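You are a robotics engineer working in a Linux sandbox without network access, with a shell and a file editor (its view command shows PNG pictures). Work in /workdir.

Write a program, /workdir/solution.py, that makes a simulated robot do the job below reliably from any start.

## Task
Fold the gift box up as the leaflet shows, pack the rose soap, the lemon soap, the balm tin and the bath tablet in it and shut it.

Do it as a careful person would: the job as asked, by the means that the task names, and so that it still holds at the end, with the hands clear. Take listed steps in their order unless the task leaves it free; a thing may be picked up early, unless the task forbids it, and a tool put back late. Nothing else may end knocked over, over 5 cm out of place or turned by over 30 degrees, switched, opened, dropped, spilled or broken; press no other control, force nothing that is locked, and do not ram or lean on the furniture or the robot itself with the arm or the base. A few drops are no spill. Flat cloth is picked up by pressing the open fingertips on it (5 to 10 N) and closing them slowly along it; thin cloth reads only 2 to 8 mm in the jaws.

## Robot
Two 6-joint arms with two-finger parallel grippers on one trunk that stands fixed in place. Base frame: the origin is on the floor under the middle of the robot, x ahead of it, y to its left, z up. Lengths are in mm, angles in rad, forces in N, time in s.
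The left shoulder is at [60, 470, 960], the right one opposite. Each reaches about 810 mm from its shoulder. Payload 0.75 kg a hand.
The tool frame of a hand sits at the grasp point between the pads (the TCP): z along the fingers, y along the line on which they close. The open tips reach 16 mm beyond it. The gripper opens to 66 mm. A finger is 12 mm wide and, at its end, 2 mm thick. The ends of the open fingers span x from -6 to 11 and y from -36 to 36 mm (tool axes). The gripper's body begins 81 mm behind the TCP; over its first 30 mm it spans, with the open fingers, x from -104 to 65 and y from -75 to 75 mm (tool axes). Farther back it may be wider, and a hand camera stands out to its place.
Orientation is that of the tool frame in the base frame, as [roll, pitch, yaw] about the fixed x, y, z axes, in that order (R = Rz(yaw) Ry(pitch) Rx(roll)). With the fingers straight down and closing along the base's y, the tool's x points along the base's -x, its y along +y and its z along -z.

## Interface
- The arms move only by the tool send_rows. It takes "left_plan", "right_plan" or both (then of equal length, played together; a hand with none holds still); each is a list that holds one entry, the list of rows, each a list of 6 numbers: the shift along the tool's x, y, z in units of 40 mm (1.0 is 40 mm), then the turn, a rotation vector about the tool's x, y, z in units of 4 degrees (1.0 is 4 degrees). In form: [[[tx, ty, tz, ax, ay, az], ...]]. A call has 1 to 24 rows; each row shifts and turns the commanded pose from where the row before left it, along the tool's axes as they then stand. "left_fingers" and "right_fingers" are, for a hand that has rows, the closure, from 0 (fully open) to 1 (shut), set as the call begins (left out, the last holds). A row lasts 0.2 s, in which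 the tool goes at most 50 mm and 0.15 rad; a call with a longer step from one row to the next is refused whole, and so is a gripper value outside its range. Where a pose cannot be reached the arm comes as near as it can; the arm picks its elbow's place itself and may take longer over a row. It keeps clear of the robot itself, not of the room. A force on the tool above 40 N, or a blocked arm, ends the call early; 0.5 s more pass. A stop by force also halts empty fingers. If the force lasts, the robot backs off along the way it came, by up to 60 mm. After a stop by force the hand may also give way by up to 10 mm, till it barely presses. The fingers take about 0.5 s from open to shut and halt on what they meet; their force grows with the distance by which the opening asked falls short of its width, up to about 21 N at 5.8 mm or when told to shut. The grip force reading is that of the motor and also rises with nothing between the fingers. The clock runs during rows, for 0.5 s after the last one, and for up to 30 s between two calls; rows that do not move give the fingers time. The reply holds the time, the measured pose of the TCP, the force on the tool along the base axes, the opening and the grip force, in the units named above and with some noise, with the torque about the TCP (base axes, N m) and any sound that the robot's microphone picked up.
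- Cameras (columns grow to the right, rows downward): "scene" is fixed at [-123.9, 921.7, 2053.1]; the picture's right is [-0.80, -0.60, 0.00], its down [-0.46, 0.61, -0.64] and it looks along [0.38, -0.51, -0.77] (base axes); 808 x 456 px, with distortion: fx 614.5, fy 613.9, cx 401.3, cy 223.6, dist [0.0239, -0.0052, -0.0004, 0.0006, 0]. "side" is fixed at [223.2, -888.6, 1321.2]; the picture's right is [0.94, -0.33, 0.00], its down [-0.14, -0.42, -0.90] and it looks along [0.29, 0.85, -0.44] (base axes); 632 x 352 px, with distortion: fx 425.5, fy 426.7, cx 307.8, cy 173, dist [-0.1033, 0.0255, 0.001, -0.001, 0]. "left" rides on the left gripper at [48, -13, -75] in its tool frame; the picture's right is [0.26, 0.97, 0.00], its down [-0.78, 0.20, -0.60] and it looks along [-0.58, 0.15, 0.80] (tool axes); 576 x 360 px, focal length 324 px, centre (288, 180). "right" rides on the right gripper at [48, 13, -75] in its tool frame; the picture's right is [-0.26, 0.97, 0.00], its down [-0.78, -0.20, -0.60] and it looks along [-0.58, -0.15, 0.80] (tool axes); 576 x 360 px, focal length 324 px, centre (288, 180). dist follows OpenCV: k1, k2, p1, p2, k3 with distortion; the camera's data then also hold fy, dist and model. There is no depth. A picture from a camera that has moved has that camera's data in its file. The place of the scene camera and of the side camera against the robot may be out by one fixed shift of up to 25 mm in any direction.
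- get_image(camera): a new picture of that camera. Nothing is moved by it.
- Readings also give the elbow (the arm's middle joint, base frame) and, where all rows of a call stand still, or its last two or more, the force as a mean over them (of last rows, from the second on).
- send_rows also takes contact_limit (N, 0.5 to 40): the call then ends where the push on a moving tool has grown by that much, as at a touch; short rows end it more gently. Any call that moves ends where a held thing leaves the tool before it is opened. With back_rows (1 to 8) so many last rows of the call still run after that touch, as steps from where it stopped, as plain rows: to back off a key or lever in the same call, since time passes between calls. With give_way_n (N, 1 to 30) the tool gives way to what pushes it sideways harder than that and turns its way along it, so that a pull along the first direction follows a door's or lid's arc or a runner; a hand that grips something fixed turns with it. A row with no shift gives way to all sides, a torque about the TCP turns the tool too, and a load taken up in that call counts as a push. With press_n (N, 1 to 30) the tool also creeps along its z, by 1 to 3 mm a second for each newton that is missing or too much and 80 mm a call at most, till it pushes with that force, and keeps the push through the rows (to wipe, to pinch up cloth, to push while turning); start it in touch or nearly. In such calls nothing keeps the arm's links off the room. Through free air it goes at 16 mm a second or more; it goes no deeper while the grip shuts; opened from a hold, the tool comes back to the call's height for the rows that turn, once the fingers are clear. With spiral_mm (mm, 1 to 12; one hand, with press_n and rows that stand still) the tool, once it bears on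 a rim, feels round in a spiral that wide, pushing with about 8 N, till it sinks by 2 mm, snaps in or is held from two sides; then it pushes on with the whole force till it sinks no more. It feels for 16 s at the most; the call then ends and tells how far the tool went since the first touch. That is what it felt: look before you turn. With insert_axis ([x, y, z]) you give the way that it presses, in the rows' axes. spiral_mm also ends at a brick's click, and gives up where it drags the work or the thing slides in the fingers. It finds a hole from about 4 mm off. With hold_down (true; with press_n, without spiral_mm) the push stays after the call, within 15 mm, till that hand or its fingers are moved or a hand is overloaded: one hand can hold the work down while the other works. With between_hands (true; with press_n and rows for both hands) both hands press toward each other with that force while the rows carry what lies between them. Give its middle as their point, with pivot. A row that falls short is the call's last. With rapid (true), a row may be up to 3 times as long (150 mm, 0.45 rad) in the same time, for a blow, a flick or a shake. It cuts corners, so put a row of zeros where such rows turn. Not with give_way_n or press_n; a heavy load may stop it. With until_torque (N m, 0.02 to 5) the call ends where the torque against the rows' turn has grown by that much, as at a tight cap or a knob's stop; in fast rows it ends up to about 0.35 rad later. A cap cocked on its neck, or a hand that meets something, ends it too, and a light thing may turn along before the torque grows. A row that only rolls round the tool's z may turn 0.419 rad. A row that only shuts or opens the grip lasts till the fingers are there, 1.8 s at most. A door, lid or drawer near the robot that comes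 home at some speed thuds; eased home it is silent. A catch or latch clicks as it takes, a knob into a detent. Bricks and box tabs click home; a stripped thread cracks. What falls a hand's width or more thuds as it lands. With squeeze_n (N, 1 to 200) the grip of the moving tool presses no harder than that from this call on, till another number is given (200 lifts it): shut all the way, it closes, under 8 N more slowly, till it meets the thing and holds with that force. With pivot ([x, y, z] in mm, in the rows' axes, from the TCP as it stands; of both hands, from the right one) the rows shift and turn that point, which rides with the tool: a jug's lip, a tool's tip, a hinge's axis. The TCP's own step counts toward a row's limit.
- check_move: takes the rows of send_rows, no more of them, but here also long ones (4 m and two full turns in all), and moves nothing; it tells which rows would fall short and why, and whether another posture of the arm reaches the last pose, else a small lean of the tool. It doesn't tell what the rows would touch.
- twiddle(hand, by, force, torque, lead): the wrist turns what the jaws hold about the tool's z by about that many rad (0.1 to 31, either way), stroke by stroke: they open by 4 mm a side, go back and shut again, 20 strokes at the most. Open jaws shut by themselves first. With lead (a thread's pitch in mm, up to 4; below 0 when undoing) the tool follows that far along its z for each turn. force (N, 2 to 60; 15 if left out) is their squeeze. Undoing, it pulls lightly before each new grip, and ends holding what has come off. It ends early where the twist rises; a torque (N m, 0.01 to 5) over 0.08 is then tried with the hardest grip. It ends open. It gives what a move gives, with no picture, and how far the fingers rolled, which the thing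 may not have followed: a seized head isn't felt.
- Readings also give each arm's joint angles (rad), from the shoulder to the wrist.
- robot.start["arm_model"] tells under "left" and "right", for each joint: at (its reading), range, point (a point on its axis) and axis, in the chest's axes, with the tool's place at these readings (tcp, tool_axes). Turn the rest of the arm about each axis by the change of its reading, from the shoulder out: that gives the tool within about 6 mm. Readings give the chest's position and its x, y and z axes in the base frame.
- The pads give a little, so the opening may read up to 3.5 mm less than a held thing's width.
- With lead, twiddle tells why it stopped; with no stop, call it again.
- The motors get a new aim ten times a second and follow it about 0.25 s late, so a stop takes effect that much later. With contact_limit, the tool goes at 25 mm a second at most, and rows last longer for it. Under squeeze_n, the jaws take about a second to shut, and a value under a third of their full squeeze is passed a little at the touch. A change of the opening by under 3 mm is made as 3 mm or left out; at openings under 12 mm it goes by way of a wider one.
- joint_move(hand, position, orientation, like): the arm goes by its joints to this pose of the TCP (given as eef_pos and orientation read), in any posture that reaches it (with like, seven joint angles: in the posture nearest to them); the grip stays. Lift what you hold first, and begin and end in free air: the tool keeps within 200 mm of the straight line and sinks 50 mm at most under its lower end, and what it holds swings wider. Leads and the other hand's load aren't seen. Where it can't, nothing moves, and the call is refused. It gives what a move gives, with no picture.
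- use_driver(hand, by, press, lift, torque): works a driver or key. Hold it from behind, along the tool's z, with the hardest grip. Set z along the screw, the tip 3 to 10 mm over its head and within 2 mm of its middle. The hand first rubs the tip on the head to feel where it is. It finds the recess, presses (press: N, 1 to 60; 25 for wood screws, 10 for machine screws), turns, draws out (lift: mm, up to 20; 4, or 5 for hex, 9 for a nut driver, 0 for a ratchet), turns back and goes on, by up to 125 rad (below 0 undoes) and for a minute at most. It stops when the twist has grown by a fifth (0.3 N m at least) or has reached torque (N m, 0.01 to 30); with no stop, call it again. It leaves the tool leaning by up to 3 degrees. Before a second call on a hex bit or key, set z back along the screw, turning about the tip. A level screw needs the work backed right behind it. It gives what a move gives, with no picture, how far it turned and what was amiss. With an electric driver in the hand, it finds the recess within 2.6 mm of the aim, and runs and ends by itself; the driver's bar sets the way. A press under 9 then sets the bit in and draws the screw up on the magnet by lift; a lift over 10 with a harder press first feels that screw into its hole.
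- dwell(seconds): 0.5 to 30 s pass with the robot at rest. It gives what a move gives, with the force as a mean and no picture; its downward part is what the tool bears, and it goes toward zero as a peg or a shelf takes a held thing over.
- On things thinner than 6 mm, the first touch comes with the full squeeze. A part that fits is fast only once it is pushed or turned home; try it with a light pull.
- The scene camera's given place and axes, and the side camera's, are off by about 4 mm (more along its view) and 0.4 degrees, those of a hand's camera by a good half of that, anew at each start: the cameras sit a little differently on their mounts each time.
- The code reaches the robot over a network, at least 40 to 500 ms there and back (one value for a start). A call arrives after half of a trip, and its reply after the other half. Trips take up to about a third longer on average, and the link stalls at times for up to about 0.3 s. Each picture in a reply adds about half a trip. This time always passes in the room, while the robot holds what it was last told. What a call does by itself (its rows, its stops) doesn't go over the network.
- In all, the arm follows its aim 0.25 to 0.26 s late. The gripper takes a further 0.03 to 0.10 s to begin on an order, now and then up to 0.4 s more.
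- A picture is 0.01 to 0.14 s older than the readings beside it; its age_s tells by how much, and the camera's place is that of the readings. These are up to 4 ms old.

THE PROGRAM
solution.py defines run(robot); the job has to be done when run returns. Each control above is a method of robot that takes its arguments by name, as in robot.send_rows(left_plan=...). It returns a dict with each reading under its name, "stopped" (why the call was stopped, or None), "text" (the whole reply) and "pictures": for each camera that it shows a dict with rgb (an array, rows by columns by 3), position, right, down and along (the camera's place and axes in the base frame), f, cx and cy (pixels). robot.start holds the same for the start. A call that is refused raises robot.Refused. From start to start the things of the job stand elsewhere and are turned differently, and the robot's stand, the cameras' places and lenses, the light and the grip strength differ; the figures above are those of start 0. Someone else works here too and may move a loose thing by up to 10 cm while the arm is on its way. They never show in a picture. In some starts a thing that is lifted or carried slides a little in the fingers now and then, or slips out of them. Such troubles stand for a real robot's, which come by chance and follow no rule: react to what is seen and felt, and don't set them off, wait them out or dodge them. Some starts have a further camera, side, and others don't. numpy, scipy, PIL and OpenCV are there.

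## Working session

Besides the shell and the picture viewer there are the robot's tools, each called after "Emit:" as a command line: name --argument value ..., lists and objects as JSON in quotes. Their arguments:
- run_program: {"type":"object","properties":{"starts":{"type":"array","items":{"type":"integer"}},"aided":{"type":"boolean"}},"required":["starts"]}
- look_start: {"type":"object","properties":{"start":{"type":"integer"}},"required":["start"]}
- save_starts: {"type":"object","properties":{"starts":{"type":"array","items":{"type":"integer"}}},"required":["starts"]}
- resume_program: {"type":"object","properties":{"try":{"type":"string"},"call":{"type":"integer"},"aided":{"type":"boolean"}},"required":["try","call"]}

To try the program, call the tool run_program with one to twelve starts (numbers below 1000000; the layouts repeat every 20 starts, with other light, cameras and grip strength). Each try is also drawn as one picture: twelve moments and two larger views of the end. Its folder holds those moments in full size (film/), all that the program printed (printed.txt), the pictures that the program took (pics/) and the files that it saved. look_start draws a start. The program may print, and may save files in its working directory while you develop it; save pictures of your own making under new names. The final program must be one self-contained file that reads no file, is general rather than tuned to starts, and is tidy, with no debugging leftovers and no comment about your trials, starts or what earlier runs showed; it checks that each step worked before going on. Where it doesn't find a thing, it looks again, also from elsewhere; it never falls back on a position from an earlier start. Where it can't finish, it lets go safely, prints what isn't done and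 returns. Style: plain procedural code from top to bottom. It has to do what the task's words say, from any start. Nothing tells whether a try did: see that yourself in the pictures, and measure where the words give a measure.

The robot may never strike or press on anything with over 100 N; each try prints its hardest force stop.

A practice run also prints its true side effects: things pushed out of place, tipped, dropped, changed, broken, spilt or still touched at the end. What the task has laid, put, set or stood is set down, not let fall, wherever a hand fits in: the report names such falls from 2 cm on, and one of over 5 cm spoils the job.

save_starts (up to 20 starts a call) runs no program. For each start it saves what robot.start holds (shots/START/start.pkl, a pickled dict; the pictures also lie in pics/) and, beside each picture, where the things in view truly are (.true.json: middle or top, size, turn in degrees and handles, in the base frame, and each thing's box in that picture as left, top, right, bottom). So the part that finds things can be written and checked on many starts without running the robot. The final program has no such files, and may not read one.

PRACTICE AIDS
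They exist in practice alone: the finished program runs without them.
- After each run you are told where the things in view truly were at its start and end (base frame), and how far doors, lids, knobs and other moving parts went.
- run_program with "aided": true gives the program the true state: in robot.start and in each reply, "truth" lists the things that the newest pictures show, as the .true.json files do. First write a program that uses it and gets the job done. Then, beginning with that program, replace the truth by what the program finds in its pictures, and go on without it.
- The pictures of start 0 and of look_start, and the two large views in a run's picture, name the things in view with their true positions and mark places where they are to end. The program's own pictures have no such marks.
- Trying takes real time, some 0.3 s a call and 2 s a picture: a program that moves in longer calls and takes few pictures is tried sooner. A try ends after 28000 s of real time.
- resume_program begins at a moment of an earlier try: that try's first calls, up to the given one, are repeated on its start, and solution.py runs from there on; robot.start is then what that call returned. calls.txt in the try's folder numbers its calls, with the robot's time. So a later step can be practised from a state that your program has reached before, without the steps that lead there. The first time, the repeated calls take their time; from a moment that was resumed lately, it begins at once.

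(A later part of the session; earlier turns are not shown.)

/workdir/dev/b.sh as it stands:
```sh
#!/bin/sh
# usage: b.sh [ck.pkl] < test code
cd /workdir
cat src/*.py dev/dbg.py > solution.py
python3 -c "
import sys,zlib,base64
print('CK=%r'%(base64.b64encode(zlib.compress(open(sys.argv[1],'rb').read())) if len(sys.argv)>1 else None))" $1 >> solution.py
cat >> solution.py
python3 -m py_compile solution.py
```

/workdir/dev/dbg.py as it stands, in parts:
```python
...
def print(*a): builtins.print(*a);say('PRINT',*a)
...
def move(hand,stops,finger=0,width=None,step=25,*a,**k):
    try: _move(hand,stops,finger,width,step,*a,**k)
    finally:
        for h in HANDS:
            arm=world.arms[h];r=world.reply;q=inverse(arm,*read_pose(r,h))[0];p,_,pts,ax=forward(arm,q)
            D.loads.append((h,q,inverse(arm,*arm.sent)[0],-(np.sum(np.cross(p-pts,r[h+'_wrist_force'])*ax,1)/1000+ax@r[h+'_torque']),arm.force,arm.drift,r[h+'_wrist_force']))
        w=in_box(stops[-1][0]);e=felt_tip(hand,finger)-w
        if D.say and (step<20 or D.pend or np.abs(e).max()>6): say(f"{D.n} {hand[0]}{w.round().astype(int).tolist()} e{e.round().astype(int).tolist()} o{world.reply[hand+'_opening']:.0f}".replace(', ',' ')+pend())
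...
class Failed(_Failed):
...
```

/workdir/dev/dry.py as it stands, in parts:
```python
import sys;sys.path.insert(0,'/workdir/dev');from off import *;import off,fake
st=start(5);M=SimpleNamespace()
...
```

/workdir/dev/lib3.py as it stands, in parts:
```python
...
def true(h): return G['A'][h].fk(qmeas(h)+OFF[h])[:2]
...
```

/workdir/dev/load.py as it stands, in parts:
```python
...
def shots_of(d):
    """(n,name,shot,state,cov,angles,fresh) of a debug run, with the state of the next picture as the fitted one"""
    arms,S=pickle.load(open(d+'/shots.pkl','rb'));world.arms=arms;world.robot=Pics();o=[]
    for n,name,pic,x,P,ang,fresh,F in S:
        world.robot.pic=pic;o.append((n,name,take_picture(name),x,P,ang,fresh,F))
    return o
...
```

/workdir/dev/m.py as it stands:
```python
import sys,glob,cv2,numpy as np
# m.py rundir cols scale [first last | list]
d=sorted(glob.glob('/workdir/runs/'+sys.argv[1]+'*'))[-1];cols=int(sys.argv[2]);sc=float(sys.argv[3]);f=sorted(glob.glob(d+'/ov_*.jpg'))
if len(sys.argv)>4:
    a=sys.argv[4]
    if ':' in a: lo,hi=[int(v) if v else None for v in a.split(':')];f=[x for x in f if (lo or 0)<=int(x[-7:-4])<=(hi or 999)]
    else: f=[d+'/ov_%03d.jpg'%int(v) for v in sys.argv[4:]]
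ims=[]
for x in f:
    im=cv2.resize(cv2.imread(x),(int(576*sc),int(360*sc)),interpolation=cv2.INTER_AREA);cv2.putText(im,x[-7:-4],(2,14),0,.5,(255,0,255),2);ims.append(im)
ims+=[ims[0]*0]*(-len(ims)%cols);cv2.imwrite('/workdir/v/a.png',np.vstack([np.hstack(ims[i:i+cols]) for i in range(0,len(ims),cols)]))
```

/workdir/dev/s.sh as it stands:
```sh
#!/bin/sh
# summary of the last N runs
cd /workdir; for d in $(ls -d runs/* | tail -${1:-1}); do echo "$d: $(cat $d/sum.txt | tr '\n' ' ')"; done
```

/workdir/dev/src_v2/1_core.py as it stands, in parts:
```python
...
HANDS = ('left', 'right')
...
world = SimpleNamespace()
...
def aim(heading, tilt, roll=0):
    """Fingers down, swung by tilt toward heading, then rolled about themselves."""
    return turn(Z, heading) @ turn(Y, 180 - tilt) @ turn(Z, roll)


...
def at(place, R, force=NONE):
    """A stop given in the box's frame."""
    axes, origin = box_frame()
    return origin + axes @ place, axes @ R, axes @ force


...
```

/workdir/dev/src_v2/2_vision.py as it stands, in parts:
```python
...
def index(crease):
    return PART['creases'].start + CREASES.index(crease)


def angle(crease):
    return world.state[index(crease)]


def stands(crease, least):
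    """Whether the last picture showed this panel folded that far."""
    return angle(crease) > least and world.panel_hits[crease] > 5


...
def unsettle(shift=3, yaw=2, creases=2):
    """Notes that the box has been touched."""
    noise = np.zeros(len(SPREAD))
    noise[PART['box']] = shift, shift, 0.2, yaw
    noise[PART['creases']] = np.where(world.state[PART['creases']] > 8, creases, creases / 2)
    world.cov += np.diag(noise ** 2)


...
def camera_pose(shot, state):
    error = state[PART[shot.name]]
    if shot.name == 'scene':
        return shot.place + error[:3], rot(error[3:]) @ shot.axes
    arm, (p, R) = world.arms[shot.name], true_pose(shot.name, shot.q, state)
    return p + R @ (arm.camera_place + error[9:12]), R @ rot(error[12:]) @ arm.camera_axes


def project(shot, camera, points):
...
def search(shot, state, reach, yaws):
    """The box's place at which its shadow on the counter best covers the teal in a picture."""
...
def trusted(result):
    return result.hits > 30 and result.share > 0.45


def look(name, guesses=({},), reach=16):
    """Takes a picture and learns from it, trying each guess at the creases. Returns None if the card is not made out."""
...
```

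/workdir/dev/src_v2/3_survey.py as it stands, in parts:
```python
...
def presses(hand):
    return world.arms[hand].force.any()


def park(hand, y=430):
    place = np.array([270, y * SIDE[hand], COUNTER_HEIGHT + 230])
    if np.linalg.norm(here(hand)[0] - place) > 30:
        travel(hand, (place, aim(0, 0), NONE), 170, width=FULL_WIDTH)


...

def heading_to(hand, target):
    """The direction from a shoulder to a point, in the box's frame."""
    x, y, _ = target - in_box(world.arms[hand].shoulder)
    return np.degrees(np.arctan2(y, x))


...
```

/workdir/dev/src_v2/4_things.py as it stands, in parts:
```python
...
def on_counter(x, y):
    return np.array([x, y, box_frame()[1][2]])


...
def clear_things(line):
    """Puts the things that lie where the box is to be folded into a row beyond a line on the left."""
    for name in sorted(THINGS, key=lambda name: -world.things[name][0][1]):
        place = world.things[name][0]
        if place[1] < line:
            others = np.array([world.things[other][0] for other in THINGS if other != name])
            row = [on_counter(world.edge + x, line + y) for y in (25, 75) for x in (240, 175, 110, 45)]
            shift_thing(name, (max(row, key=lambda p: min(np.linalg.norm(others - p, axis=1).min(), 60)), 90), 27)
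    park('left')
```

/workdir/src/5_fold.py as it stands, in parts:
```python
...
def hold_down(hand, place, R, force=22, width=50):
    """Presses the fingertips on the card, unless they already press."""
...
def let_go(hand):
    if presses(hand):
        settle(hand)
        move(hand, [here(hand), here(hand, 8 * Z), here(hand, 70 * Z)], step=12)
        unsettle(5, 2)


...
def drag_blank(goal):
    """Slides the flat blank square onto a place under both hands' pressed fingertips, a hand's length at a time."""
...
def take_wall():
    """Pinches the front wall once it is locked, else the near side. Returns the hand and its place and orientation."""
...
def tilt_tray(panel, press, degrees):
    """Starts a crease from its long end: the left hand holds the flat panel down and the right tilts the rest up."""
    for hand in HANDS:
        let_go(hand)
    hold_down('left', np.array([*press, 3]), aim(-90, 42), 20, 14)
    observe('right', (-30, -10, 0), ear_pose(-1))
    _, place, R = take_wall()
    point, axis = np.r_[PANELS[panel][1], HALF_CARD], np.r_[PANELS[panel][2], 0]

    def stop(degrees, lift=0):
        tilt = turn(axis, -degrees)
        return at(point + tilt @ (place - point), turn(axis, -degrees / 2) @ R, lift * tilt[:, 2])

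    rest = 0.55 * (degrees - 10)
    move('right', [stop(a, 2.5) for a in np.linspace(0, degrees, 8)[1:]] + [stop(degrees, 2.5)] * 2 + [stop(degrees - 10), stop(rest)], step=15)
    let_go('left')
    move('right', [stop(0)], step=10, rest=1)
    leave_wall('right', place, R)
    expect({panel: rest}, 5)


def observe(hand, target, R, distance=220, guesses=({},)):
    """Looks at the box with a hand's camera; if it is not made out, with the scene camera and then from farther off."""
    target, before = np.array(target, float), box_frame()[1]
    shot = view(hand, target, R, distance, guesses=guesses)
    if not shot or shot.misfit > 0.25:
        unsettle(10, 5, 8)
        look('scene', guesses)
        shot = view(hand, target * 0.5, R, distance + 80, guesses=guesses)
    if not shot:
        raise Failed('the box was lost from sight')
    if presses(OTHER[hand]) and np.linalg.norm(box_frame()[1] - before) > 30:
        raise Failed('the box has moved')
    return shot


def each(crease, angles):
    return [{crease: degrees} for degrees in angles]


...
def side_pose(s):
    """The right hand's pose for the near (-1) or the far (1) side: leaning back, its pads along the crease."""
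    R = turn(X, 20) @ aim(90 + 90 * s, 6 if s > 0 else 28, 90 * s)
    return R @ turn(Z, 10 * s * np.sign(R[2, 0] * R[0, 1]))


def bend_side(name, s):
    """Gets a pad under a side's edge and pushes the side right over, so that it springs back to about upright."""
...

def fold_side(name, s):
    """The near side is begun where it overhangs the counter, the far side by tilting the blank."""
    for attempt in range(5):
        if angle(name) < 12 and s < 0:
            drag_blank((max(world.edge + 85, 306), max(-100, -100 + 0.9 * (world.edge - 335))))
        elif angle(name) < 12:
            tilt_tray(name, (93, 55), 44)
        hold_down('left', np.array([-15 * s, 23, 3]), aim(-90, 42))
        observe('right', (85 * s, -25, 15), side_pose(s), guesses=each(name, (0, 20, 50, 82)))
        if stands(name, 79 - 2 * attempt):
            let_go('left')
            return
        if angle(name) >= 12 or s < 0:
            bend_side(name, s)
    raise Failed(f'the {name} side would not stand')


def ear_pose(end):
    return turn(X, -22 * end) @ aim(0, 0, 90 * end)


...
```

```bash
cd /workdir; sed -n '/^## 2@/,/^## 3@/p' runs/102_start21/out.txt | cut -c1-150 | head -64; python3 - <<'E'
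import json,glob
for r in ('102_start26','102_start23'):
    last=None
    for f in sorted(glob.glob(f'/workdir/runs/{r}/pics/*.true.json')):
        for x in json.load(open(f))['things']:
            if x['name']=='UV steriliser start button' and x['centre']!=last: last=x['centre'];print(r,f.split('/')[-1],last)
            if x['name']=='UV steriliser' and 'size' in x and r: sz=(x['centre'],x['size'])
    print(sz if 'sz' in dir() else None)
E
```

```text
## 2@80:S
== checkpoint 3 call 80
83 r[-81 -35 23] e[-1 0 1] o44
84 grip r 0->1.9 box(451,-94 y4 t0) near=89
85 r[-81 -35 23] e[0 -1 0] o2 box(401,-72 y0 t0)
86 grip r 44->44.5 near=82
89 LOOK right n1 hits254 0.89 m0.03 s[172] [397.1 -72.8 837.2   0. ] 
-- tilt_tray far 44
92 l[93 47 10] e[-3 -2 -1] o14
94 LOOK right n1 hits227 0.84 m0.04 s[143] [396.6 -72.4 837.    0. ] 
96 r[-80 -35 23] e[0 0 1] o44
97 grip r 0->1.9 near=88
98 r[-65 -35 72] e[1 0 1] o2 box(405,-72 y0 t19) near=80 far=19 front=4 back=4
99 l[90 45 79] e[0 -2 2] o14 box(405,-73 y0 t17) back=2 front=1
100 r[-80 -35 23] e[1 0 2] o2 box(398,-72 y0 t1) near=89 back=-0
101 grip r 44->44.5 near=82
105 l[-15 15 10] e[-3 0 -1] o50
107 LOOK right n4 hits178 0.68 m0.00 s[117, 106, 94] [393.5 -70.3 837.1  -0.1] far=9/18
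-- tilt_tray far 44
108 l[-15 13 80] e[-2 0 2] o50
111 l[93 47 10] e[2 2 -1] o14 box(398,-72 y0 t9) far=9 back=2
113 LOOK right FAILED n2 hits131 0.36 m0.22 s[-42, -53] [393.5 -70.3 837.1  -0.1] 
114 LOOK scene FAILED n2 hits168 0.42 m0.01 s[105, 96] [393.5 -70.3 837.1  -0.1] 
116 LOOK right FAILED n2 hits148 0.42 m0.15 s[43, 35] [393.5 -70.3 837.1  -0.1] 
FAILED the box was lost from sight
118 l[95 75 79] e[1 1 2] o14 box(396,-71 y1 t0) far=13 back=-0
121 r[-42 -161 213] e[0 -2 2] o66
123 LOOK scene FAILED n2 hits98 0.21 m0.15 s[-76, -94] [393.5 -70.3 837.1  -0.1] 
-- tilt_tray far 44
125 l[93 47 10] e[-1 -1 -1] o14 box(397,-71 y1 t9) far=9 back=2
127 LOOK right n2 hits136 0.39 m0.20 s[-23, -27] [390.2 -62.1 837.2   0.7] ffe=-5/0 far=1/9 near=88/82
128 LOOK scene FAILED n2 hits169 0.42 m0.01 s[107, 102] [390.2 -62.1 837.2   0.7] ffe=-5/0 far=1/9 near=88/82
130 LOOK right n2 hits162 0.46 m0.18 s[36, 34] [390.  -49.9 837.5   0.5] ffe=-5/0 far=0/9
132 r[-77 -35 23] e[0 0 1] o44
133 grip r 0->1.9 box(396,-70 y0 t7) far=7
134 r[-62 -35 71] e[2 1 1] o2 box(402,-70 y1 t26) near=73 far=26 front=4 back=6
135 l[95 25 79] e[-1 0 2] o14 box(401,-72 y1 t23) near=76 far=20 front=1 back=1
136 r[-77 -35 23] e[1 0 1] o2 box(394,-72 y0 t6) near=83
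137 grip r 44->44.5 box(393,-72 y0 t0)
141 l[-15 15 10] e[-3 0 -1] o50
143 LOOK right n4 hits143 0.62 m0.00 s[71, 69, 60] [388.1 -71.9 837.9  -0.2] far=7/20
-- tilt_tray far 44
144 l[-16 37 79] e[-3 -1 1] o51
147 l[93 47 10] e[0 2 -2] o14 box(393,-71 y0 t10) far=10
149 LOOK right FAILED n2 hits126 0.36 m0.27 s[-41, -57] [388.1 -71.9 837.9  -0.2] 
150 LOOK scene FAILED n2 hits157 0.39 m0.01 s[97, 79] [388.1 -71.9 837.9  -0.2] 
152 LOOK right n2 hits203 0.46 m0.22 s[76, 46] [385.8 -41.5 838.1   0.5] far=1/10 nbe=-26/-31 lid=-8/1 back=-1/3
FAILED the box has moved
154 l[96 44 78] e[1 1 1] o14 box(391,-70 y1 t0) far=15
157 r[-43 -190 213] e[-1 -1 2] o66
159 LOOK scene FAILED n2 hits112 0.25 m0.16 s[-56, -80] [385.8 -41.5 838.1   0.5] lid=-8/0 nbe=-26/-31 fw=-6/1 near=93/82
161 r[-76 -35 23] e[-1 -2 0] o44
162 grip r 0->1.9 near=90
163 r[-76 -35 23] e[1 0 1] o2 box(408,-100 y0 t0)
164 grip r 44->44.5 near=82
167 LOOK right n1 hits206 0.85 m0.04 s[126] [ 403.9 -102.7  838.1   -0.2] nbe=-26/-31 lid=-8/-0 fw=-6/1
169 r[-80 -35 23] e[-1 0 0] o44
170 grip r 0->1.9 box(403,-99 y0 t0) near=90
171 r[-80 -35 23] e[0 -1 1] o2 box(402,-71 y0 t0)
172 grip r 44->44.5 near=82
175 LOOK right n1 hits253 0.89 m0.04 s[175] [398.2 -72.6 837.8  -0.4] lid=-9/0 fw=-6/1
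178 l[-15 15 10] e[-2 1 -2] o50
180 LOOK right n4 hits181 0.70 m0.00 s[118, 113, 36] [397.9 -70.9 837.7  -0.4] 
-- bend_side far 1
None
None
```

```bash
cd /workdir; python3 dev/m.py 102_start21 3 0.6 107 123 159; cat runs/10[12]_*/out.txt | grep LOOK | python3 -c "
import sys,re,numpy as np
R={}
for l in sys.stdin:
    m=re.search(r'^(\d+) LOOK (\w+) (FAILED )?n\d+ hits(\d+) ([\d.]+) m([\d.]+)',l);R.setdefault(m[2]=='scene',[]).append((float(m[5])-float(m[6]),int(m[4]),float(m[5]),float(m[6]),int(m[1])))
for k,v in R.items(): v.sort();print(k,len(v),[x[1:] for x in v[:18]])"
```

```text
False 352 [(126, 0.36, 0.27, 149), (131, 0.36, 0.22, 113), (136, 0.39, 0.2, 127), (203, 0.46, 0.22, 152), (148, 0.42, 0.15, 116), (162, 0.46, 0.18, 130), (179, 0.63, 0.2, 117), (173, 0.6, 0.11, 141), (174, 0.54, 0.02, 107), (176, 0.53, 0.01, 86), (176, 0.55, 0.01, 86), (180, 0.59, 0.04, 267), (170, 0.66, 0.11, 147), (178, 0.55, 0.0, 73), (189, 0.7, 0.14, 123), (239, 0.61, 0.05, 167), (191, 0.58, 0.01, 83), (235, 0.62, 0.05, 179)]
True 12 [(98, 0.21, 0.15, 123), (112, 0.25, 0.16, 159), (157, 0.39, 0.01, 150), (199, 0.44, 0.04, 27), (168, 0.42, 0.01, 114), (169, 0.42, 0.01, 128), (367, 0.76, 0.11, 27), (429, 0.8, 0.07, 27), (417, 0.78, 0.0, 27), (458, 0.94, 0.0, 26), (487, 0.94, 0.0, 27), (500, 0.98, 0.0, 27)]
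```

View /workdir/v/a.png

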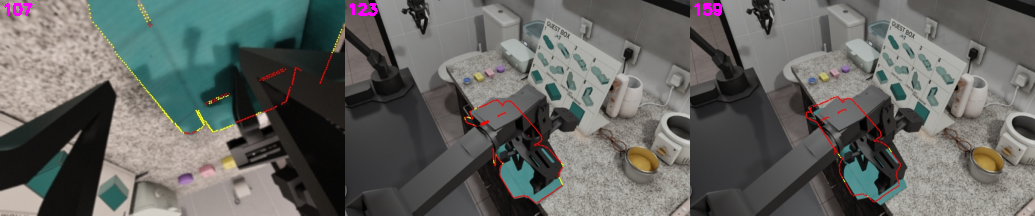

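```bash
cd /workdir; cat > /tmp/t4.py <<'E'
import sys;sys.path.insert(0,'/workdir/dev');from load import *
ims=[]
for d,e in (('094_start4',207),('102_start26',207),('094_start19',307)):
    S=[s for s in shots_of('runs/'+d) if s[1]=='scene'];n,name,sh,x,*_=S[-1]
    xs,ys=np.arange(e-40,e+380,1.),np.arange(520,40,-1.)
    g=np.stack(np.meshgrid(xs[::-1],ys,[838.],indexing='ij'),-1)[:,:,0]
    px=project(sh,camera_pose(sh,x),g).astype(np.float32);im=cv2.remap(sh.rgb[...,::-1].astype(np.uint8),px[...,0],px[...,1],cv2.INTER_LINEAR).copy()
    for y in (200,300,400): cv2.line(im,(520-y,0),(520-y,500),(0,0,255));cv2.putText(im,str(y),(520-y,15),0,.5,(0,0,255))
    for k in (0,100,200,300): cv2.line(im,(0,380-k),(500,380-k),(255,0,0))
    ims.append(im)
cv2.imwrite('v/a.png',cv2.resize(np.hstack(ims),None,fx=.75,fy=.75))
E
python3 /tmp/t4.py
```

```text
(no output)
```

View /workdir/v/a.png

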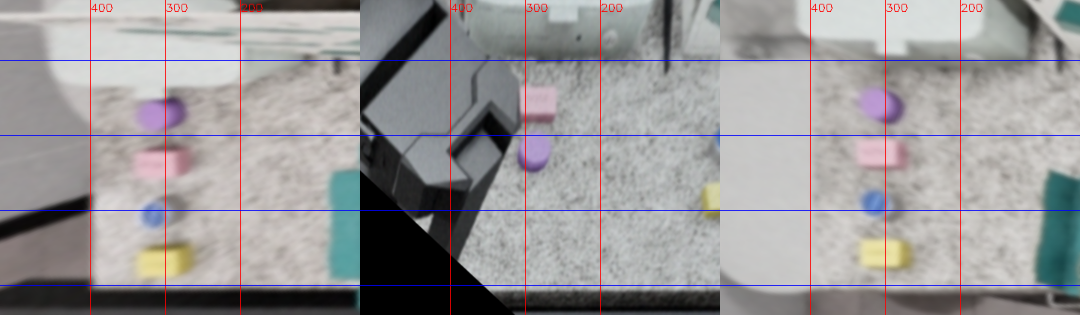

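```bash
cd /workdir; python3 - <<'E'
p='src/4_things.py';s=open(p).read()
s=s.replace("row = [on_counter(world.edge + x, line + y) for y in (25, 75) for x in (240, 175, 110, 45)]","row = [on_counter(world.edge + x, line + y) for x, y in ((200, 25), (160, 80), (120, 25), (45, 25), (80, 80), (160, 25), (82, 25))]")
s=s.replace("into a row beyond a line on the left","beyond a line on the left")
s=s.replace("row = [on","spots = [on").replace("max(row, key","max(spots, key")
open(p,'w').write(s)
p='src/2_vision.py';s=open(p).read()
s=s.replace("return result.hits > 30 and result.share > 0.45","return result.hits > 30 and result.share > min(0.33 + result.misfit, 0.6)")
open(p,'w').write(s)
p='src/3_survey.py';s=open(p).read()
s=s.replace('''def heading_to(''','''def overview(guesses=({},)):
    """Looks for the box with the scene camera, moving the free hands farther out of its way if need be."""
    unsettle(10, 5, 8)
    for y in (430, 700):
        for hand in HANDS:
            if not presses(hand):
                park(hand, y)
        if look('scene', guesses):
            return


def heading_to(''')
open(p,'w').write(s)
p='src/7_run.py';s=open(p).read()
s=s.replace("""                unsettle(10, 5, 8)
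                look('scene')
""","""                overview()
""")
open(p,'w').write(s)
p='src/5_fold.py';s=open(p).read()
s=s.replace("""        unsettle(10, 5, 8)
        look('scene', guesses)
""","""        overview(guesses)
""")
s=s.replace("""    hold_down('left', np.array([*press, 3]), aim(-90, 42), 20, 14)
    observe('right', (-30, -10, 0), ear_pose(-1))
    _, place, R = take_wall()
""","""    observe('right', (-30, -10, 0), ear_pose(-1))
    _, place, R = take_wall()
    move('right', [at(place, R, -2 * Z)])
    hold_down('left', np.array([*press, 3]), aim(-90, 42), 20, 14)
""")
old=s[s.index("def fold_side("):s.index("def ear_pose(")]
new='''def fold_side(name, s):
    """The near side is begun where it overhangs the counter, the far side by tilting the blank."""
    for attempt in range(5):
        guesses = each(name, (0, 20, 50, 82))
        if angle(name) < 12 and s < 0:
            drag_blank((max(world.edge + 85, 306), max(-100, -100 + 0.9 * (world.edge - 335))))
        elif angle(name) < 12:
            tilt_tray(name, (93, 55), 44)
            guesses = guesses[1:]
        hold_down('left', np.array([-15 * s, 23, 3]), aim(-90, 42))
        observe('right', (85 * s, -25, 15), side_pose(s), guesses=guesses)
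        if stands(name, 79 - 2 * attempt):
            let_go('left')
            return
        if s < 0 or angle(name) >= 12 or len(guesses) < 4:
            bend_side(name, s)
    raise Failed(f'the {name} side would not stand')


'''
s=s.replace(old,new)
open(p,'w').write(s)
E
grep -h -A22 "^-- tilt_tray far" runs/101_*/out.txt runs/102_start{23,26,38}/out.txt | grep -E "LOOK right n4" | cut -c1-110; grep -h -A22 "^-- tilt_tray front" runs/101_*/out.txt runs/102_*/out.txt | grep -E "LOOK left n7" | cut -c1-130|head -8
```

```text
120 LOOK right n4 hits180 0.79 m0.01 s[109, 108, 79] [387.1 -70.  837.8  -0.6] 
126 LOOK right n4 hits162 0.63 m0.00 s[97, -158, -168] [383.7 -70.5 837.8  -2.1] 
140 LOOK right n4 hits200 0.74 m0.06 s[162, 153, 140] [390.  -62.3 838.2  -0.1] 
146 LOOK right n4 hits185 0.72 m0.06 s[150, -106, -116] [387.7 -62.8 838.2  -1.3] 
120 LOOK right n4 hits194 0.70 m0.06 s[-56, -64, -79] [335.2 -62.6 836.7   0.3] 
126 LOOK right n4 hits189 0.71 m0.03 s[-48, -284, -325] [333.5 -62.5 836.6  -0.4] 
141 LOOK right n4 hits173 0.60 m0.11 s[71, 63, 43] [341.9 -66.3 836.7  -0. ] 
147 LOOK right n4 hits170 0.66 m0.11 s[78, -182, -199] [339.1 -65.6 836.7  -1.6] 
100 LOOK right n4 hits191 0.74 m0.09 s[87, 85, 69] [378.5 -61.8 838.2   0.1] 
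106 LOOK right n4 hits183 0.82 m0.08 s[89, -152, -166] [376.3 -61.9 838.1  -0.8] 
217 LOOK left n7 hits218 0.72 m0.02 s[132, 127, -91] [387.6 -42.3 839.1  -1. ] 
226 LOOK left n7 hits245 0.79 m0.02 s[161, 53, 15] [387.6 -43.6 838.8  -1.6] inner=0/6
237 LOOK left n7 hits223 0.76 m0.02 s[122, 115, -99] [387.5 -40.5 839.8  -1.7] 
246 LOOK left n7 hits260 0.76 m0.03 s[148, 141, 28] [387.  -41.7 839.7  -2.5] 
214 LOOK left n7 hits251 0.76 m0.02 s[156, 155, -69] [340.4 -37.9 838.3   0. ] 
223 LOOK left n7 hits257 0.75 m0.02 s[168, 158, 52] [339.8 -38.8 838.3  -0.3] inner=10/2 top=57/64
277 LOOK left n7 hits224 0.86 m0.02 s[147, 142, -75] [395.2 -43.9 838.9  -1.6] 
286 LOOK left n7 hits281 0.92 m0.02 s[197, 160, 73] [394.7 -45.3 838.8  -2.1] inner=7/2 top=56/64
```

```bash
cd /workdir; python3 - <<'E'
p='src/5_fold.py';s=open(p).read()
old=s[s.index("def fold_side("):s.index("def ear_pose(")]
new='''def fold_side(name, s):
    """The near side is begun where it overhangs the counter, the far side by tilting the blank."""
    for attempt in range(7):
        flat, angles = angle(name) < 12, (0, 20, 50, 82)
        if flat and s < 0:
            drag_blank((max(world.edge + 85, 306), max(-100, -100 + 0.9 * (world.edge - 335))))
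        elif flat:
            tilt_tray(name, (93, 55), 44)
            angles = angles[1:]
        hold_down('left', np.array([-15 * s, 23, 3]), aim(-90, 42))
        observe('right', (85 * s, -25, 15), side_pose(s), guesses=each(name, angles))
        if stands(name, 79 - 1.5 * attempt):
            let_go('left')
            return
        if flat or angle(name) >= 12:
            bend_side(name, s)
    raise Failed(f'the {name} side would not stand')


'''
s=s.replace(old,new)
open(p,'w').write(s)
E
sh dev/b.sh </dev/null
```

```text
(no output)
```

Emit:
run_program --starts '[24,35,37,28]' --aided true

```text
start 24: the program ran to its end; ended at 1098 s after 417 calls; force stops 0; side effects: none; picture: runs/103_start24/film.png
truly, at the start (base frame, mm): gift box middle [335.0, -254.0, 839.0], turned -169.0 degrees; rose soap middle [393.0, 54.0, 847.0], turned -87.0 degrees; gift box inside top [335.0, -255.0, 841.0], turned -169.0 degrees; lemon soap middle [304.0, -17.0, 847.0], turned -83.0 degrees; balm tin middle [404.0, -11.0, 847.0], turned 5.0 degrees; bath tablet middle [320.0, 83.0, 847.0], turned -5.0 degrees; gift box left side middle [431.0, -236.0, 839.0], turned to 0.0 degrees (shut 90.0, open 0.0); gift box front wall middle [316.0, -152.0, 839.0], turned to -0.0 degrees (shut 90.0, open 0.0); gift box right side middle [238.0, -272.0, 839.0], turned to 0.0 degrees (shut 90.0, open 0.0); gift box back wall middle [354.0, -355.0, 839.0], turned to -0.0 degrees (shut 90.0, open 0.0); gift box wall top middle [311.0, -128.0, 839.0], turned to 0.0 degrees (shut 90.0, open 0.0); UV steriliser start button middle [493.0, 150.0, 868.0], slid to -0.0 (shut 0.0, open 2.0); gift box inner wall middle [307.0, -104.0, 839.0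], turned to 0.0 degrees (shut 90.0, open 0.0); gift box left front ear middle [412.0, -132.0, 839.0], turned to -0.0 degrees (shut 90.0, open 0.0); gift box right front ear middle [219.0, -168.0, 839.0], turned to -0.0 degrees (shut 90.0, open 0.0); gift box left back ear middle [450.0, -336.0, 839.0], turned to 0.0 degrees (shut 90.0, open 0.0)
truly, at the end (base frame, mm): gift box middle [323.0, 40.0, 839.0], turned 180.0 degrees; rose soap middle [351.0, 10.0, 850.0], turned -90.0 degrees; gift box inside top [323.0, 39.0, 841.0], turned 180.0 degrees; lemon soap middle [292.0, 5.0, 850.0], turned -90.0 degrees; balm tin middle [292.0, 66.0, 850.0], turned 8.0 degrees; bath tablet middle [352.0, 66.0, 850.0], turned -7.0 degrees; wax pot's bail middle [525.0, -580.0, 899.0], turned to -0.0 degrees (shut 0.0, open 180.0); gift box wall top middle [323.0, 119.0, 883.0], turned to 85.3 degrees (shut 90.0, open 0.0); gift box right front ear middle [273.0, 119.0, 861.0], turned to 89.5 degrees (shut 90.0, open 0.0); gift box front wall middle [323.0, 122.0, 861.0], turned to 89.4 degrees (shut 90.0, open 0.0); spectacles middle [580.0, -450.0, 848.0], turned -90.0 degrees; UV steriliser lid middle [549.0, 220.0, 905.0], turned to -0.0 degrees (shut 0.0, open 105.0); gift box inner wall middle [323.0, 116.0, 862.0], turned to 95.2 degrees (shut 90.0, open 0.0); gift box lid flap middle [323.0, 111.0, 866.0], turned to 86.1 degrees (shut 90.0, open 0.0); steamer nozzle middle [646.0, -350.0, 1003.0], turned to -0.0 degrees (shut 0.0, open 30.0); wax pot middle [560.0, -580.0, 871.0], turned -90.0 degrees
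truly, parts that move: gift box left side turns from 90 (shut) to 0 (open) degrees: 0 at the start, 0 to 159.4 on the way, 88.7 at the end; gift box front wall turns from 90 (shut) to 0 (open) degrees: -0 at the start, -0 to 91.2 on the way, 89.4 at the end; gift box right side turns from 90 (shut) to 0 (open) degrees: 0 at the start, 0 to 157.8 on the way, 89 at the end; gift box back wall turns from 90 (shut) to 0 (open) degrees: -0 at the start, -1.5 to 90.6 on the way, 87.6 at the end; gift box wall top turns from 90 (shut) to 0 (open) degrees: 0 at the start, -0.1 to 119.5 on the way, 85.3 at the end; UV steriliser start button slides from 0 (shut) to 2 (open) mm: -0 at the start, -0 to -0 on the way, -0 at the end; gift box inner wall turns from 90 (shut) to 0 (open) degrees: 0 at the start, 0 to 111 on the way, 95.2 at the end; gift box left front ear turns from 90 (shut) to 0 (open) degrees: -0 at the start, -73.6 to 167.1 on the way, 89.5 at the end
The box is folded, packed and shut.

start 35: the program ran to its end; ended at 206 s after 95 calls; force stops 0; side effects: none; picture: runs/103_start35/film.png
truly, at the start (base frame, mm): gift box middle [483.0, -256.0, 839.0], turned 173.0 degrees; rose soap middle [501.0, 59.0, 847.0], turned -84.0 degrees; gift box inside top [483.0, -258.0, 841.0], turned 173.0 degrees; lemon soap middle [409.0, -14.0, 847.0], turned -92.0 degrees; balm tin middle [491.0, -19.0, 847.0], turned -10.0 degrees; bath tablet middle [410.0, 87.0, 847.0], turned -19.0 degrees; gift box right front ear middle [398.0, -140.0, 839.0], turned to -0.0 degrees (shut 90.0, open 0.0); gift box right side middle [386.0, -245.0, 839.0], turned to 0.0 degrees (shut 90.0, open 0.0); UV steriliser start button middle [593.0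, 150.0, 868.0], slid to -0.0 (shut 0.0, open 2.0); gift box front wall middle [495.0, -154.0, 839.0], turned to -0.0 degrees (shut 90.0, open 0.0); gift box wall top middle [498.0, -129.0, 839.0], turned to 0.0 degrees (shut 90.0, open 0.0); gift box right back ear middle [374.0, -347.0, 839.0], turned to 0.0 degrees (shut 90.0, open 0.0); gift box inner wall middle [501.0, -105.0, 839.0], turned to 0.0 degrees (shut 90.0, open 0.0); UV steriliser lid middle [649.0, 220.0, 905.0], turned to -0.0 degrees (shut 0.0, open 105.0); gift box back wall middle [471.0, -359.0, 839.0], turned to -0.0 degrees (shut 90.0, open 0.0); UV steriliser middle [650.0, 220.0, 868.0], turned -90.0 degrees
truly, at the end (base frame, mm): gift box middle [482.0, -256.0, 840.0], turned 173.0 degrees; rose soap middle [462.0, 348.0, 847.0], turned -90.0 degrees; gift box inside top [482.0, -258.0, 841.0], turned 173.0 degrees; lemon soap middle [422.0, 291.0, 847.0], turned -90.0 degrees; balm tin middle [346.0, 292.0, 847.0], turned -29.0 degrees; bath tablet middle [502.0, 294.0, 847.0], turned -19.0 degrees; gift box right lid wing middle [370.0, -448.0, 840.0], turned to 0.0 degrees (shut 90.0, open 0.0); gift box right back ear middle [373.0, -347.0, 840.0], turned to 0.0 degrees (shut 90.0, open 0.0); gift box lid middle [458.0, -456.0, 839.0], turned to 0.0 degrees (shut 90.0, open 0.0); gift box back wall middle [470.0, -359.0, 840.0], turned to 0.0 degrees (shut 90.0, open 0.0); gift box lid flap middle [447.0, -549.0, 840.0], turned to 0.0 degrees (shut 90.0, open 0.0); gift box right side middle [385.0, -245.0, 840.0], turned to -0.0 degrees (shut 90.0, open 0.0); gift box left lid wing middle [546.0, -469.0, 840.0], turned to 0.0 degrees (shut 90.0, open 0.0); gift box left back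 ear middle [567.0, -370.0, 840.0], turned to 0.0 degrees (shut 90.0, open 0.0); gift box right front ear middle [397.0, -140.0, 840.0], turned to -0.0 degrees (shut 90.0, open 0.0); gift box left side middle [580.0, -268.0, 840.0], turned to -0.0 degrees (shut 90.0, open 0.0)
truly, parts that move: gift box right front ear turns from 90 (shut) to 0 (open) degrees: -0 at the start, -0 to -0 on the way, -0 at the end; gift box right side turns from 90 (shut) to 0 (open) degrees: 0 at the start, 0 to 0 on the way, -0 at the end; UV steriliser start button slides from 0 (shut) to 2 (open) mm: -0 at the start, -0 to -0 on the way, -0 at the end; gift box front wall turns from 90 (shut) to 0 (open) degrees: -0 at the start, -0 to -0 on the way, -0 at the end; gift box wall top turns from 90 (shut) to 0 (open) degrees: 0 at the start, 0 to 0 on the way, -0 at the end; gift box right back ear turns from 90 (shut) to 0 (open) degrees: 0 at the start, 0 to 0 on the way, 0 at the end; gift box inner wall turns from 90 (shut) to 0 (open) degrees: 0 at the start, 0 to 0.1 on the way, 0.1 at the end; UV steriliser lid turns from 0 (shut) to 105 (open) degrees: -0 at the start, -0 to -0 on the way, -0 at the end
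Stopped, since the left hand cannot reach [418.  -7. 848.]. Not done: the near side, the far side, the back ears, the front ears, the front wall, the back wall, the near wing, the far wing, the flap, packing, shutting

start 37: the program ran to its end; ended at 1106 s after 476 calls; force stops 0; side effects: none; picture: runs/103_start37/film.png
truly, at the start (base frame, mm): gift box middle [383.0, -158.0, 839.0], turned 163.0 degrees; rose soap middle [450.0, 166.0, 847.0], turned -96.0 degrees; gift box inside top [382.0, -160.0, 841.0], turned 163.0 degrees; lemon soap middle [354.0, 79.0, 847.0], turned -79.0 degrees; balm tin middle [437.0, 90.0, 847.0], turned -1.0 degrees; bath tablet middle [374.0, 185.0, 847.0], turned -14.0 degrees; gift box right side middle [289.0, -130.0, 839.0], turned to 0.0 degrees (shut 90.0, open 0.0); gift box right front ear middle [320.0, -29.0, 839.0], turned to -0.0 degrees (shut 90.0, open 0.0); gift box front wall middle [413.0, -60.0, 839.0], turned to -0.0 degrees (shut 90.0, open 0.0); gift box wall top middle [420.0, -36.0, 839.0], turned to -0.0 degrees (shut 90.0, open 0.0); gift box inner wall middle [427.0, -12.0, 839.0], turned to 0.0 degrees (shut 90.0, open 0.0); gift box right back ear middle [259.0, -228.0, 839.0], turned to 0.0 degrees (shut 90.0, open 0.0); gift box back wall middle [352.0, -257.0, 839.0], turned to -0.0 degrees (shut 90.0, open 0.0); gift box left side middle [476.0, -187.0, 839.0], turned to 0.0 degrees (shut 90.0, open 0.0); UV steriliser start button middle [543.0, 250.0, 868.0], slid to -0.0 (shut 0.0, open 2.0); gift box left front ear middle [507.0, -86.0, 839.0], turned to -0.0 degrees (shut 90.0, open 0.0)
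truly, at the end (base frame, mm): gift box middle [392.0, 40.0, 839.0], turned -180.0 degrees; rose soap middle [420.0, 8.0, 850.0], turned -90.0 degrees; gift box inside top [392.0, 38.0, 841.0], turned -180.0 degrees; lemon soap middle [362.0, 7.0, 850.0], turned -90.0 degrees; balm tin middle [360.0, 66.0, 850.0], turned 0.0 degrees; bath tablet middle [421.0, 67.0, 850.0], turned -11.0 degrees; wax pot's bail middle [575.0, -480.0, 899.0], turned to -0.0 degrees (shut 0.0, open 180.0); UV steriliser lid middle [599.0, 320.0, 905.0], turned to -0.0 degrees (shut 0.0, open 105.0); gift box right front ear middle [343.0, 118.0, 861.0], turned to 89.5 degrees (shut 90.0, open 0.0); gift box wall top middle [392.0, 118.0, 883.0], turned to 85.1 degrees (shut 90.0, open 0.0); UV steriliser start button middle [543.0, 250.0, 868.0], slid to -0.0 (shut 0.0, open 2.0); gift box front wall middle [392.0, 121.0, 861.0], turned to 89.4 degrees (shut 90.0, open 0.0); gift box inner wall middle [392.0, 115.0, 862.0], turned to 95.4 degrees (shut 90.0, open 0.0); gift box lid flap middle [392.0, 111.0, 866.0], turned to 88.0 degrees (shut 90.0, open 0.0); wax pot middle [610.0, -480.0, 871.0], turned -90.0 degrees; UV steriliser middle [600.0, 320.0, 868.0], turned -90.0 degrees
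truly, parts that move: gift box right side turns from 90 (shut) to 0 (open) degrees: 0 at the start, 0 to 157.8 on the way, 89 at the end; gift box right front ear turns from 90 (shut) to 0 (open) degrees: -0 at the start, -68.7 to 165.3 on the way, 89.5 at the end; gift box front wall turns from 90 (shut) to 0 (open) degrees: -0 at the start, -0 to 92 on the way, 89.4 at the end; gift box wall top turns from 90 (shut) to 0 (open) degrees: -0 at the start, -0.1 to 119.3 on the way, 85.1 at the end; gift box inner wall turns from 90 (shut) to 0 (open) degrees: 0 at the start, 0 to 108.6 on the way, 95.4 at the end; gift box right back ear turns from 90 (shut) to 0 (open) degrees: 0 at the start, -64.9 to 164.8 on the way, 89.5 at the end; gift box back wall turns from 90 (shut) to 0 (open) degrees: -0 at the start, -1.5 to 90.6 on the way, 89.3 at the end; gift box left side turns from 90 (shut) to 0 (open) degrees: 0 at the start, 0 to 156.2 on the way, 88.7 at the end
The box is folded, packed and shut.

start 28: the program ran to its end; ended at 1017 s after 407 calls; force stops 0; side effects: none; picture: runs/103_start28/film.png
truly, at the start (base frame, mm): gift box middle [506.0, -102.0, 839.0], turned -174.0 degrees; rose soap middle [534.0, 239.0, 847.0], turned -75.0 degrees; gift box inside top [507.0, -104.0, 841.0], turned -174.0 degrees; lemon soap middle [446.0, 140.0, 847.0], turned -83.0 degrees; balm tin middle [543.0, 137.0, 847.0], turned -11.0 degrees; bath tablet middle [454.0, 218.0, 847.0], turned -18.0 degrees; gift box right side middle [409.0, -112.0, 839.0], turned to 0.0 degrees (shut 90.0, open 0.0); gift box right back ear middle [419.0, -214.0, 839.0], turned to 0.0 degrees (shut 90.0, open 0.0); gift box right front ear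 middle [398.0, -7.0, 839.0], turned to -0.0 degrees (shut 90.0, open 0.0); gift box back wall middle [517.0, -205.0, 839.0], turned to -0.0 degrees (shut 90.0, open 0.0); gift box inner wall middle [491.0, 50.0, 839.0], turned to 0.0 degrees (shut 90.0, open 0.0); gift box front wall middle [496.0, 1.0, 839.0], turned to -0.0 degrees (shut 90.0, open 0.0); gift box right lid wing middle [439.0, -314.0, 839.0], turned to 0.0 degrees (shut 90.0, open 0.0); gift box wall top middle [494.0, 26.0, 839.0], turned to 0.0 degrees (shut 90.0, open 0.0); gift box lid middle [527.0, -302.0, 839.0], turned to 0.0 degrees (shut 90.0, open 0.0); gift box left side middle [604.0, -92.0, 839.0], turned to 0.0 degrees (shut 90.0, open 0.0)
truly, at the end (base frame, mm): gift box middle [439.0, 47.0, 839.0], turned -179.0 degrees; rose soap middle [469.0, 10.0, 850.0], turned -88.0 degrees; gift box inside top [439.0, 45.0, 841.0], turned -179.0 degrees; lemon soap middle [408.0, 9.0, 850.0], turned -89.0 degrees; balm tin middle [407.0, 68.0, 850.0], turned -7.0 degrees; bath tablet middle [467.0, 69.0, 850.0], turned -16.0 degrees; gift box right front ear middle [387.0, 124.0, 861.0], turned to 89.5 degrees (shut 90.0, open 0.0); gift box wall top middle [437.0, 125.0, 883.0], turned to 89.9 degrees (shut 90.0, open 0.0); gift box front wall middle [437.0, 128.0, 861.0], turned to 89.4 degrees (shut 90.0, open 0.0); gift box inner wall middle [437.0, 122.0, 861.0], turned to 90.7 degrees (shut 90.0, open 0.0); gift box lid flap middle [437.0, 117.0, 865.0], turned to 85.0 degrees (shut 90.0, open 0.0); gift box left front ear middle [486.0, 126.0, 861.0], turned to 89.5 degrees (shut 90.0, open 0.0); wax pot's bail middle [675.0, -430.0, 899.0], turned to -0.0 degrees (shut 0.0,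 open 180.0)
truly, parts that move: gift box right side turns from 90 (shut) to 0 (open) degrees: 0 at the start, 0 to 158 on the way, 89.1 at the end; gift box right back ear turns from 90 (shut) to 0 (open) degrees: 0 at the start, -65.5 to 164.7 on the way, 89.3 at the end; gift box right front ear turns from 90 (shut) to 0 (open) degrees: -0 at the start, -69 to 164.3 on the way, 89.5 at the end; gift box back wall turns from 90 (shut) to 0 (open) degrees: -0 at the start, -1.4 to 90.6 on the way, 86.9 at the end; gift box inner wall turns from 90 (shut) to 0 (open) degrees: 0 at the start, 0 to 111.2 on the way, 90.7 at the end; gift box front wall turns from 90 (shut) to 0 (open) degrees: -0 at the start, -0 to 91.9 on the way, 89.4 at the end; gift box right lid wing turns from 90 (shut) to 0 (open) degrees: 0 at the start, 0 to 172 on the way, 89.7 at the end; gift box wall top turns from 90 (shut) to 0 (open) degrees: 0 at the start, -0.1 to 118.4 on the way, 89.9 at the end
The box is folded, packed and shut.
```

```bash
cd /workdir; sh dev/s.sh 4
```

```text
runs/103_start24: 0@28:f 1@57:pppp 2@90:S 3@124:tS 4@155:EE 5@195:EE 6@251:tRO 7@275:LB 8@296:TC 9@318:TC 10@330:F 11@380:pppp 12@414:UP END t1097 back 86 lid 92 flap 87 {'back': 86, 'flap': 87, 'fw': 94} 
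runs/103_start28: 0@33:f 1@62:pppp 2@84:S 3@118:tS 4@149:EE 5@189:EE 6@242:tRO 7@266:LB 8@287:TC 9@308:TC 10@321:F 11@371:pppp 12@404:UP END t1016 back 88 lid 93 flap 85 {'inner': 92, 'top': 89, 'flap': 85} 
runs/103_start35: 0@34:f 1@63:pppp 2@95:<67:the left hand cannot reach [419.  -8. 848.]><78:the left hand cannot reach [418.  -7. 848.]><89:the left hand cannot reach [418.  -7. 848.]> END t206 back 0 lid 0 flap 0 {} 
runs/103_start37: 0@68:f<39:the bath tablet was not found>f 1@119:pp<82:row 5 (left hand): the held thing left the tool; the co>fp<93:row 5 (left hand): the held thing left the tool; the co>fppp 2@152:S 3@186:tS 4@217:EE 5@257:EE 6@310:tRO 7@334:LB 8@355:TC 9@376:TC 10@389:F 11@439:pppp 12@473:UP END t1105 back 89 lid 90 flap 88 {'nw': 86} 
```

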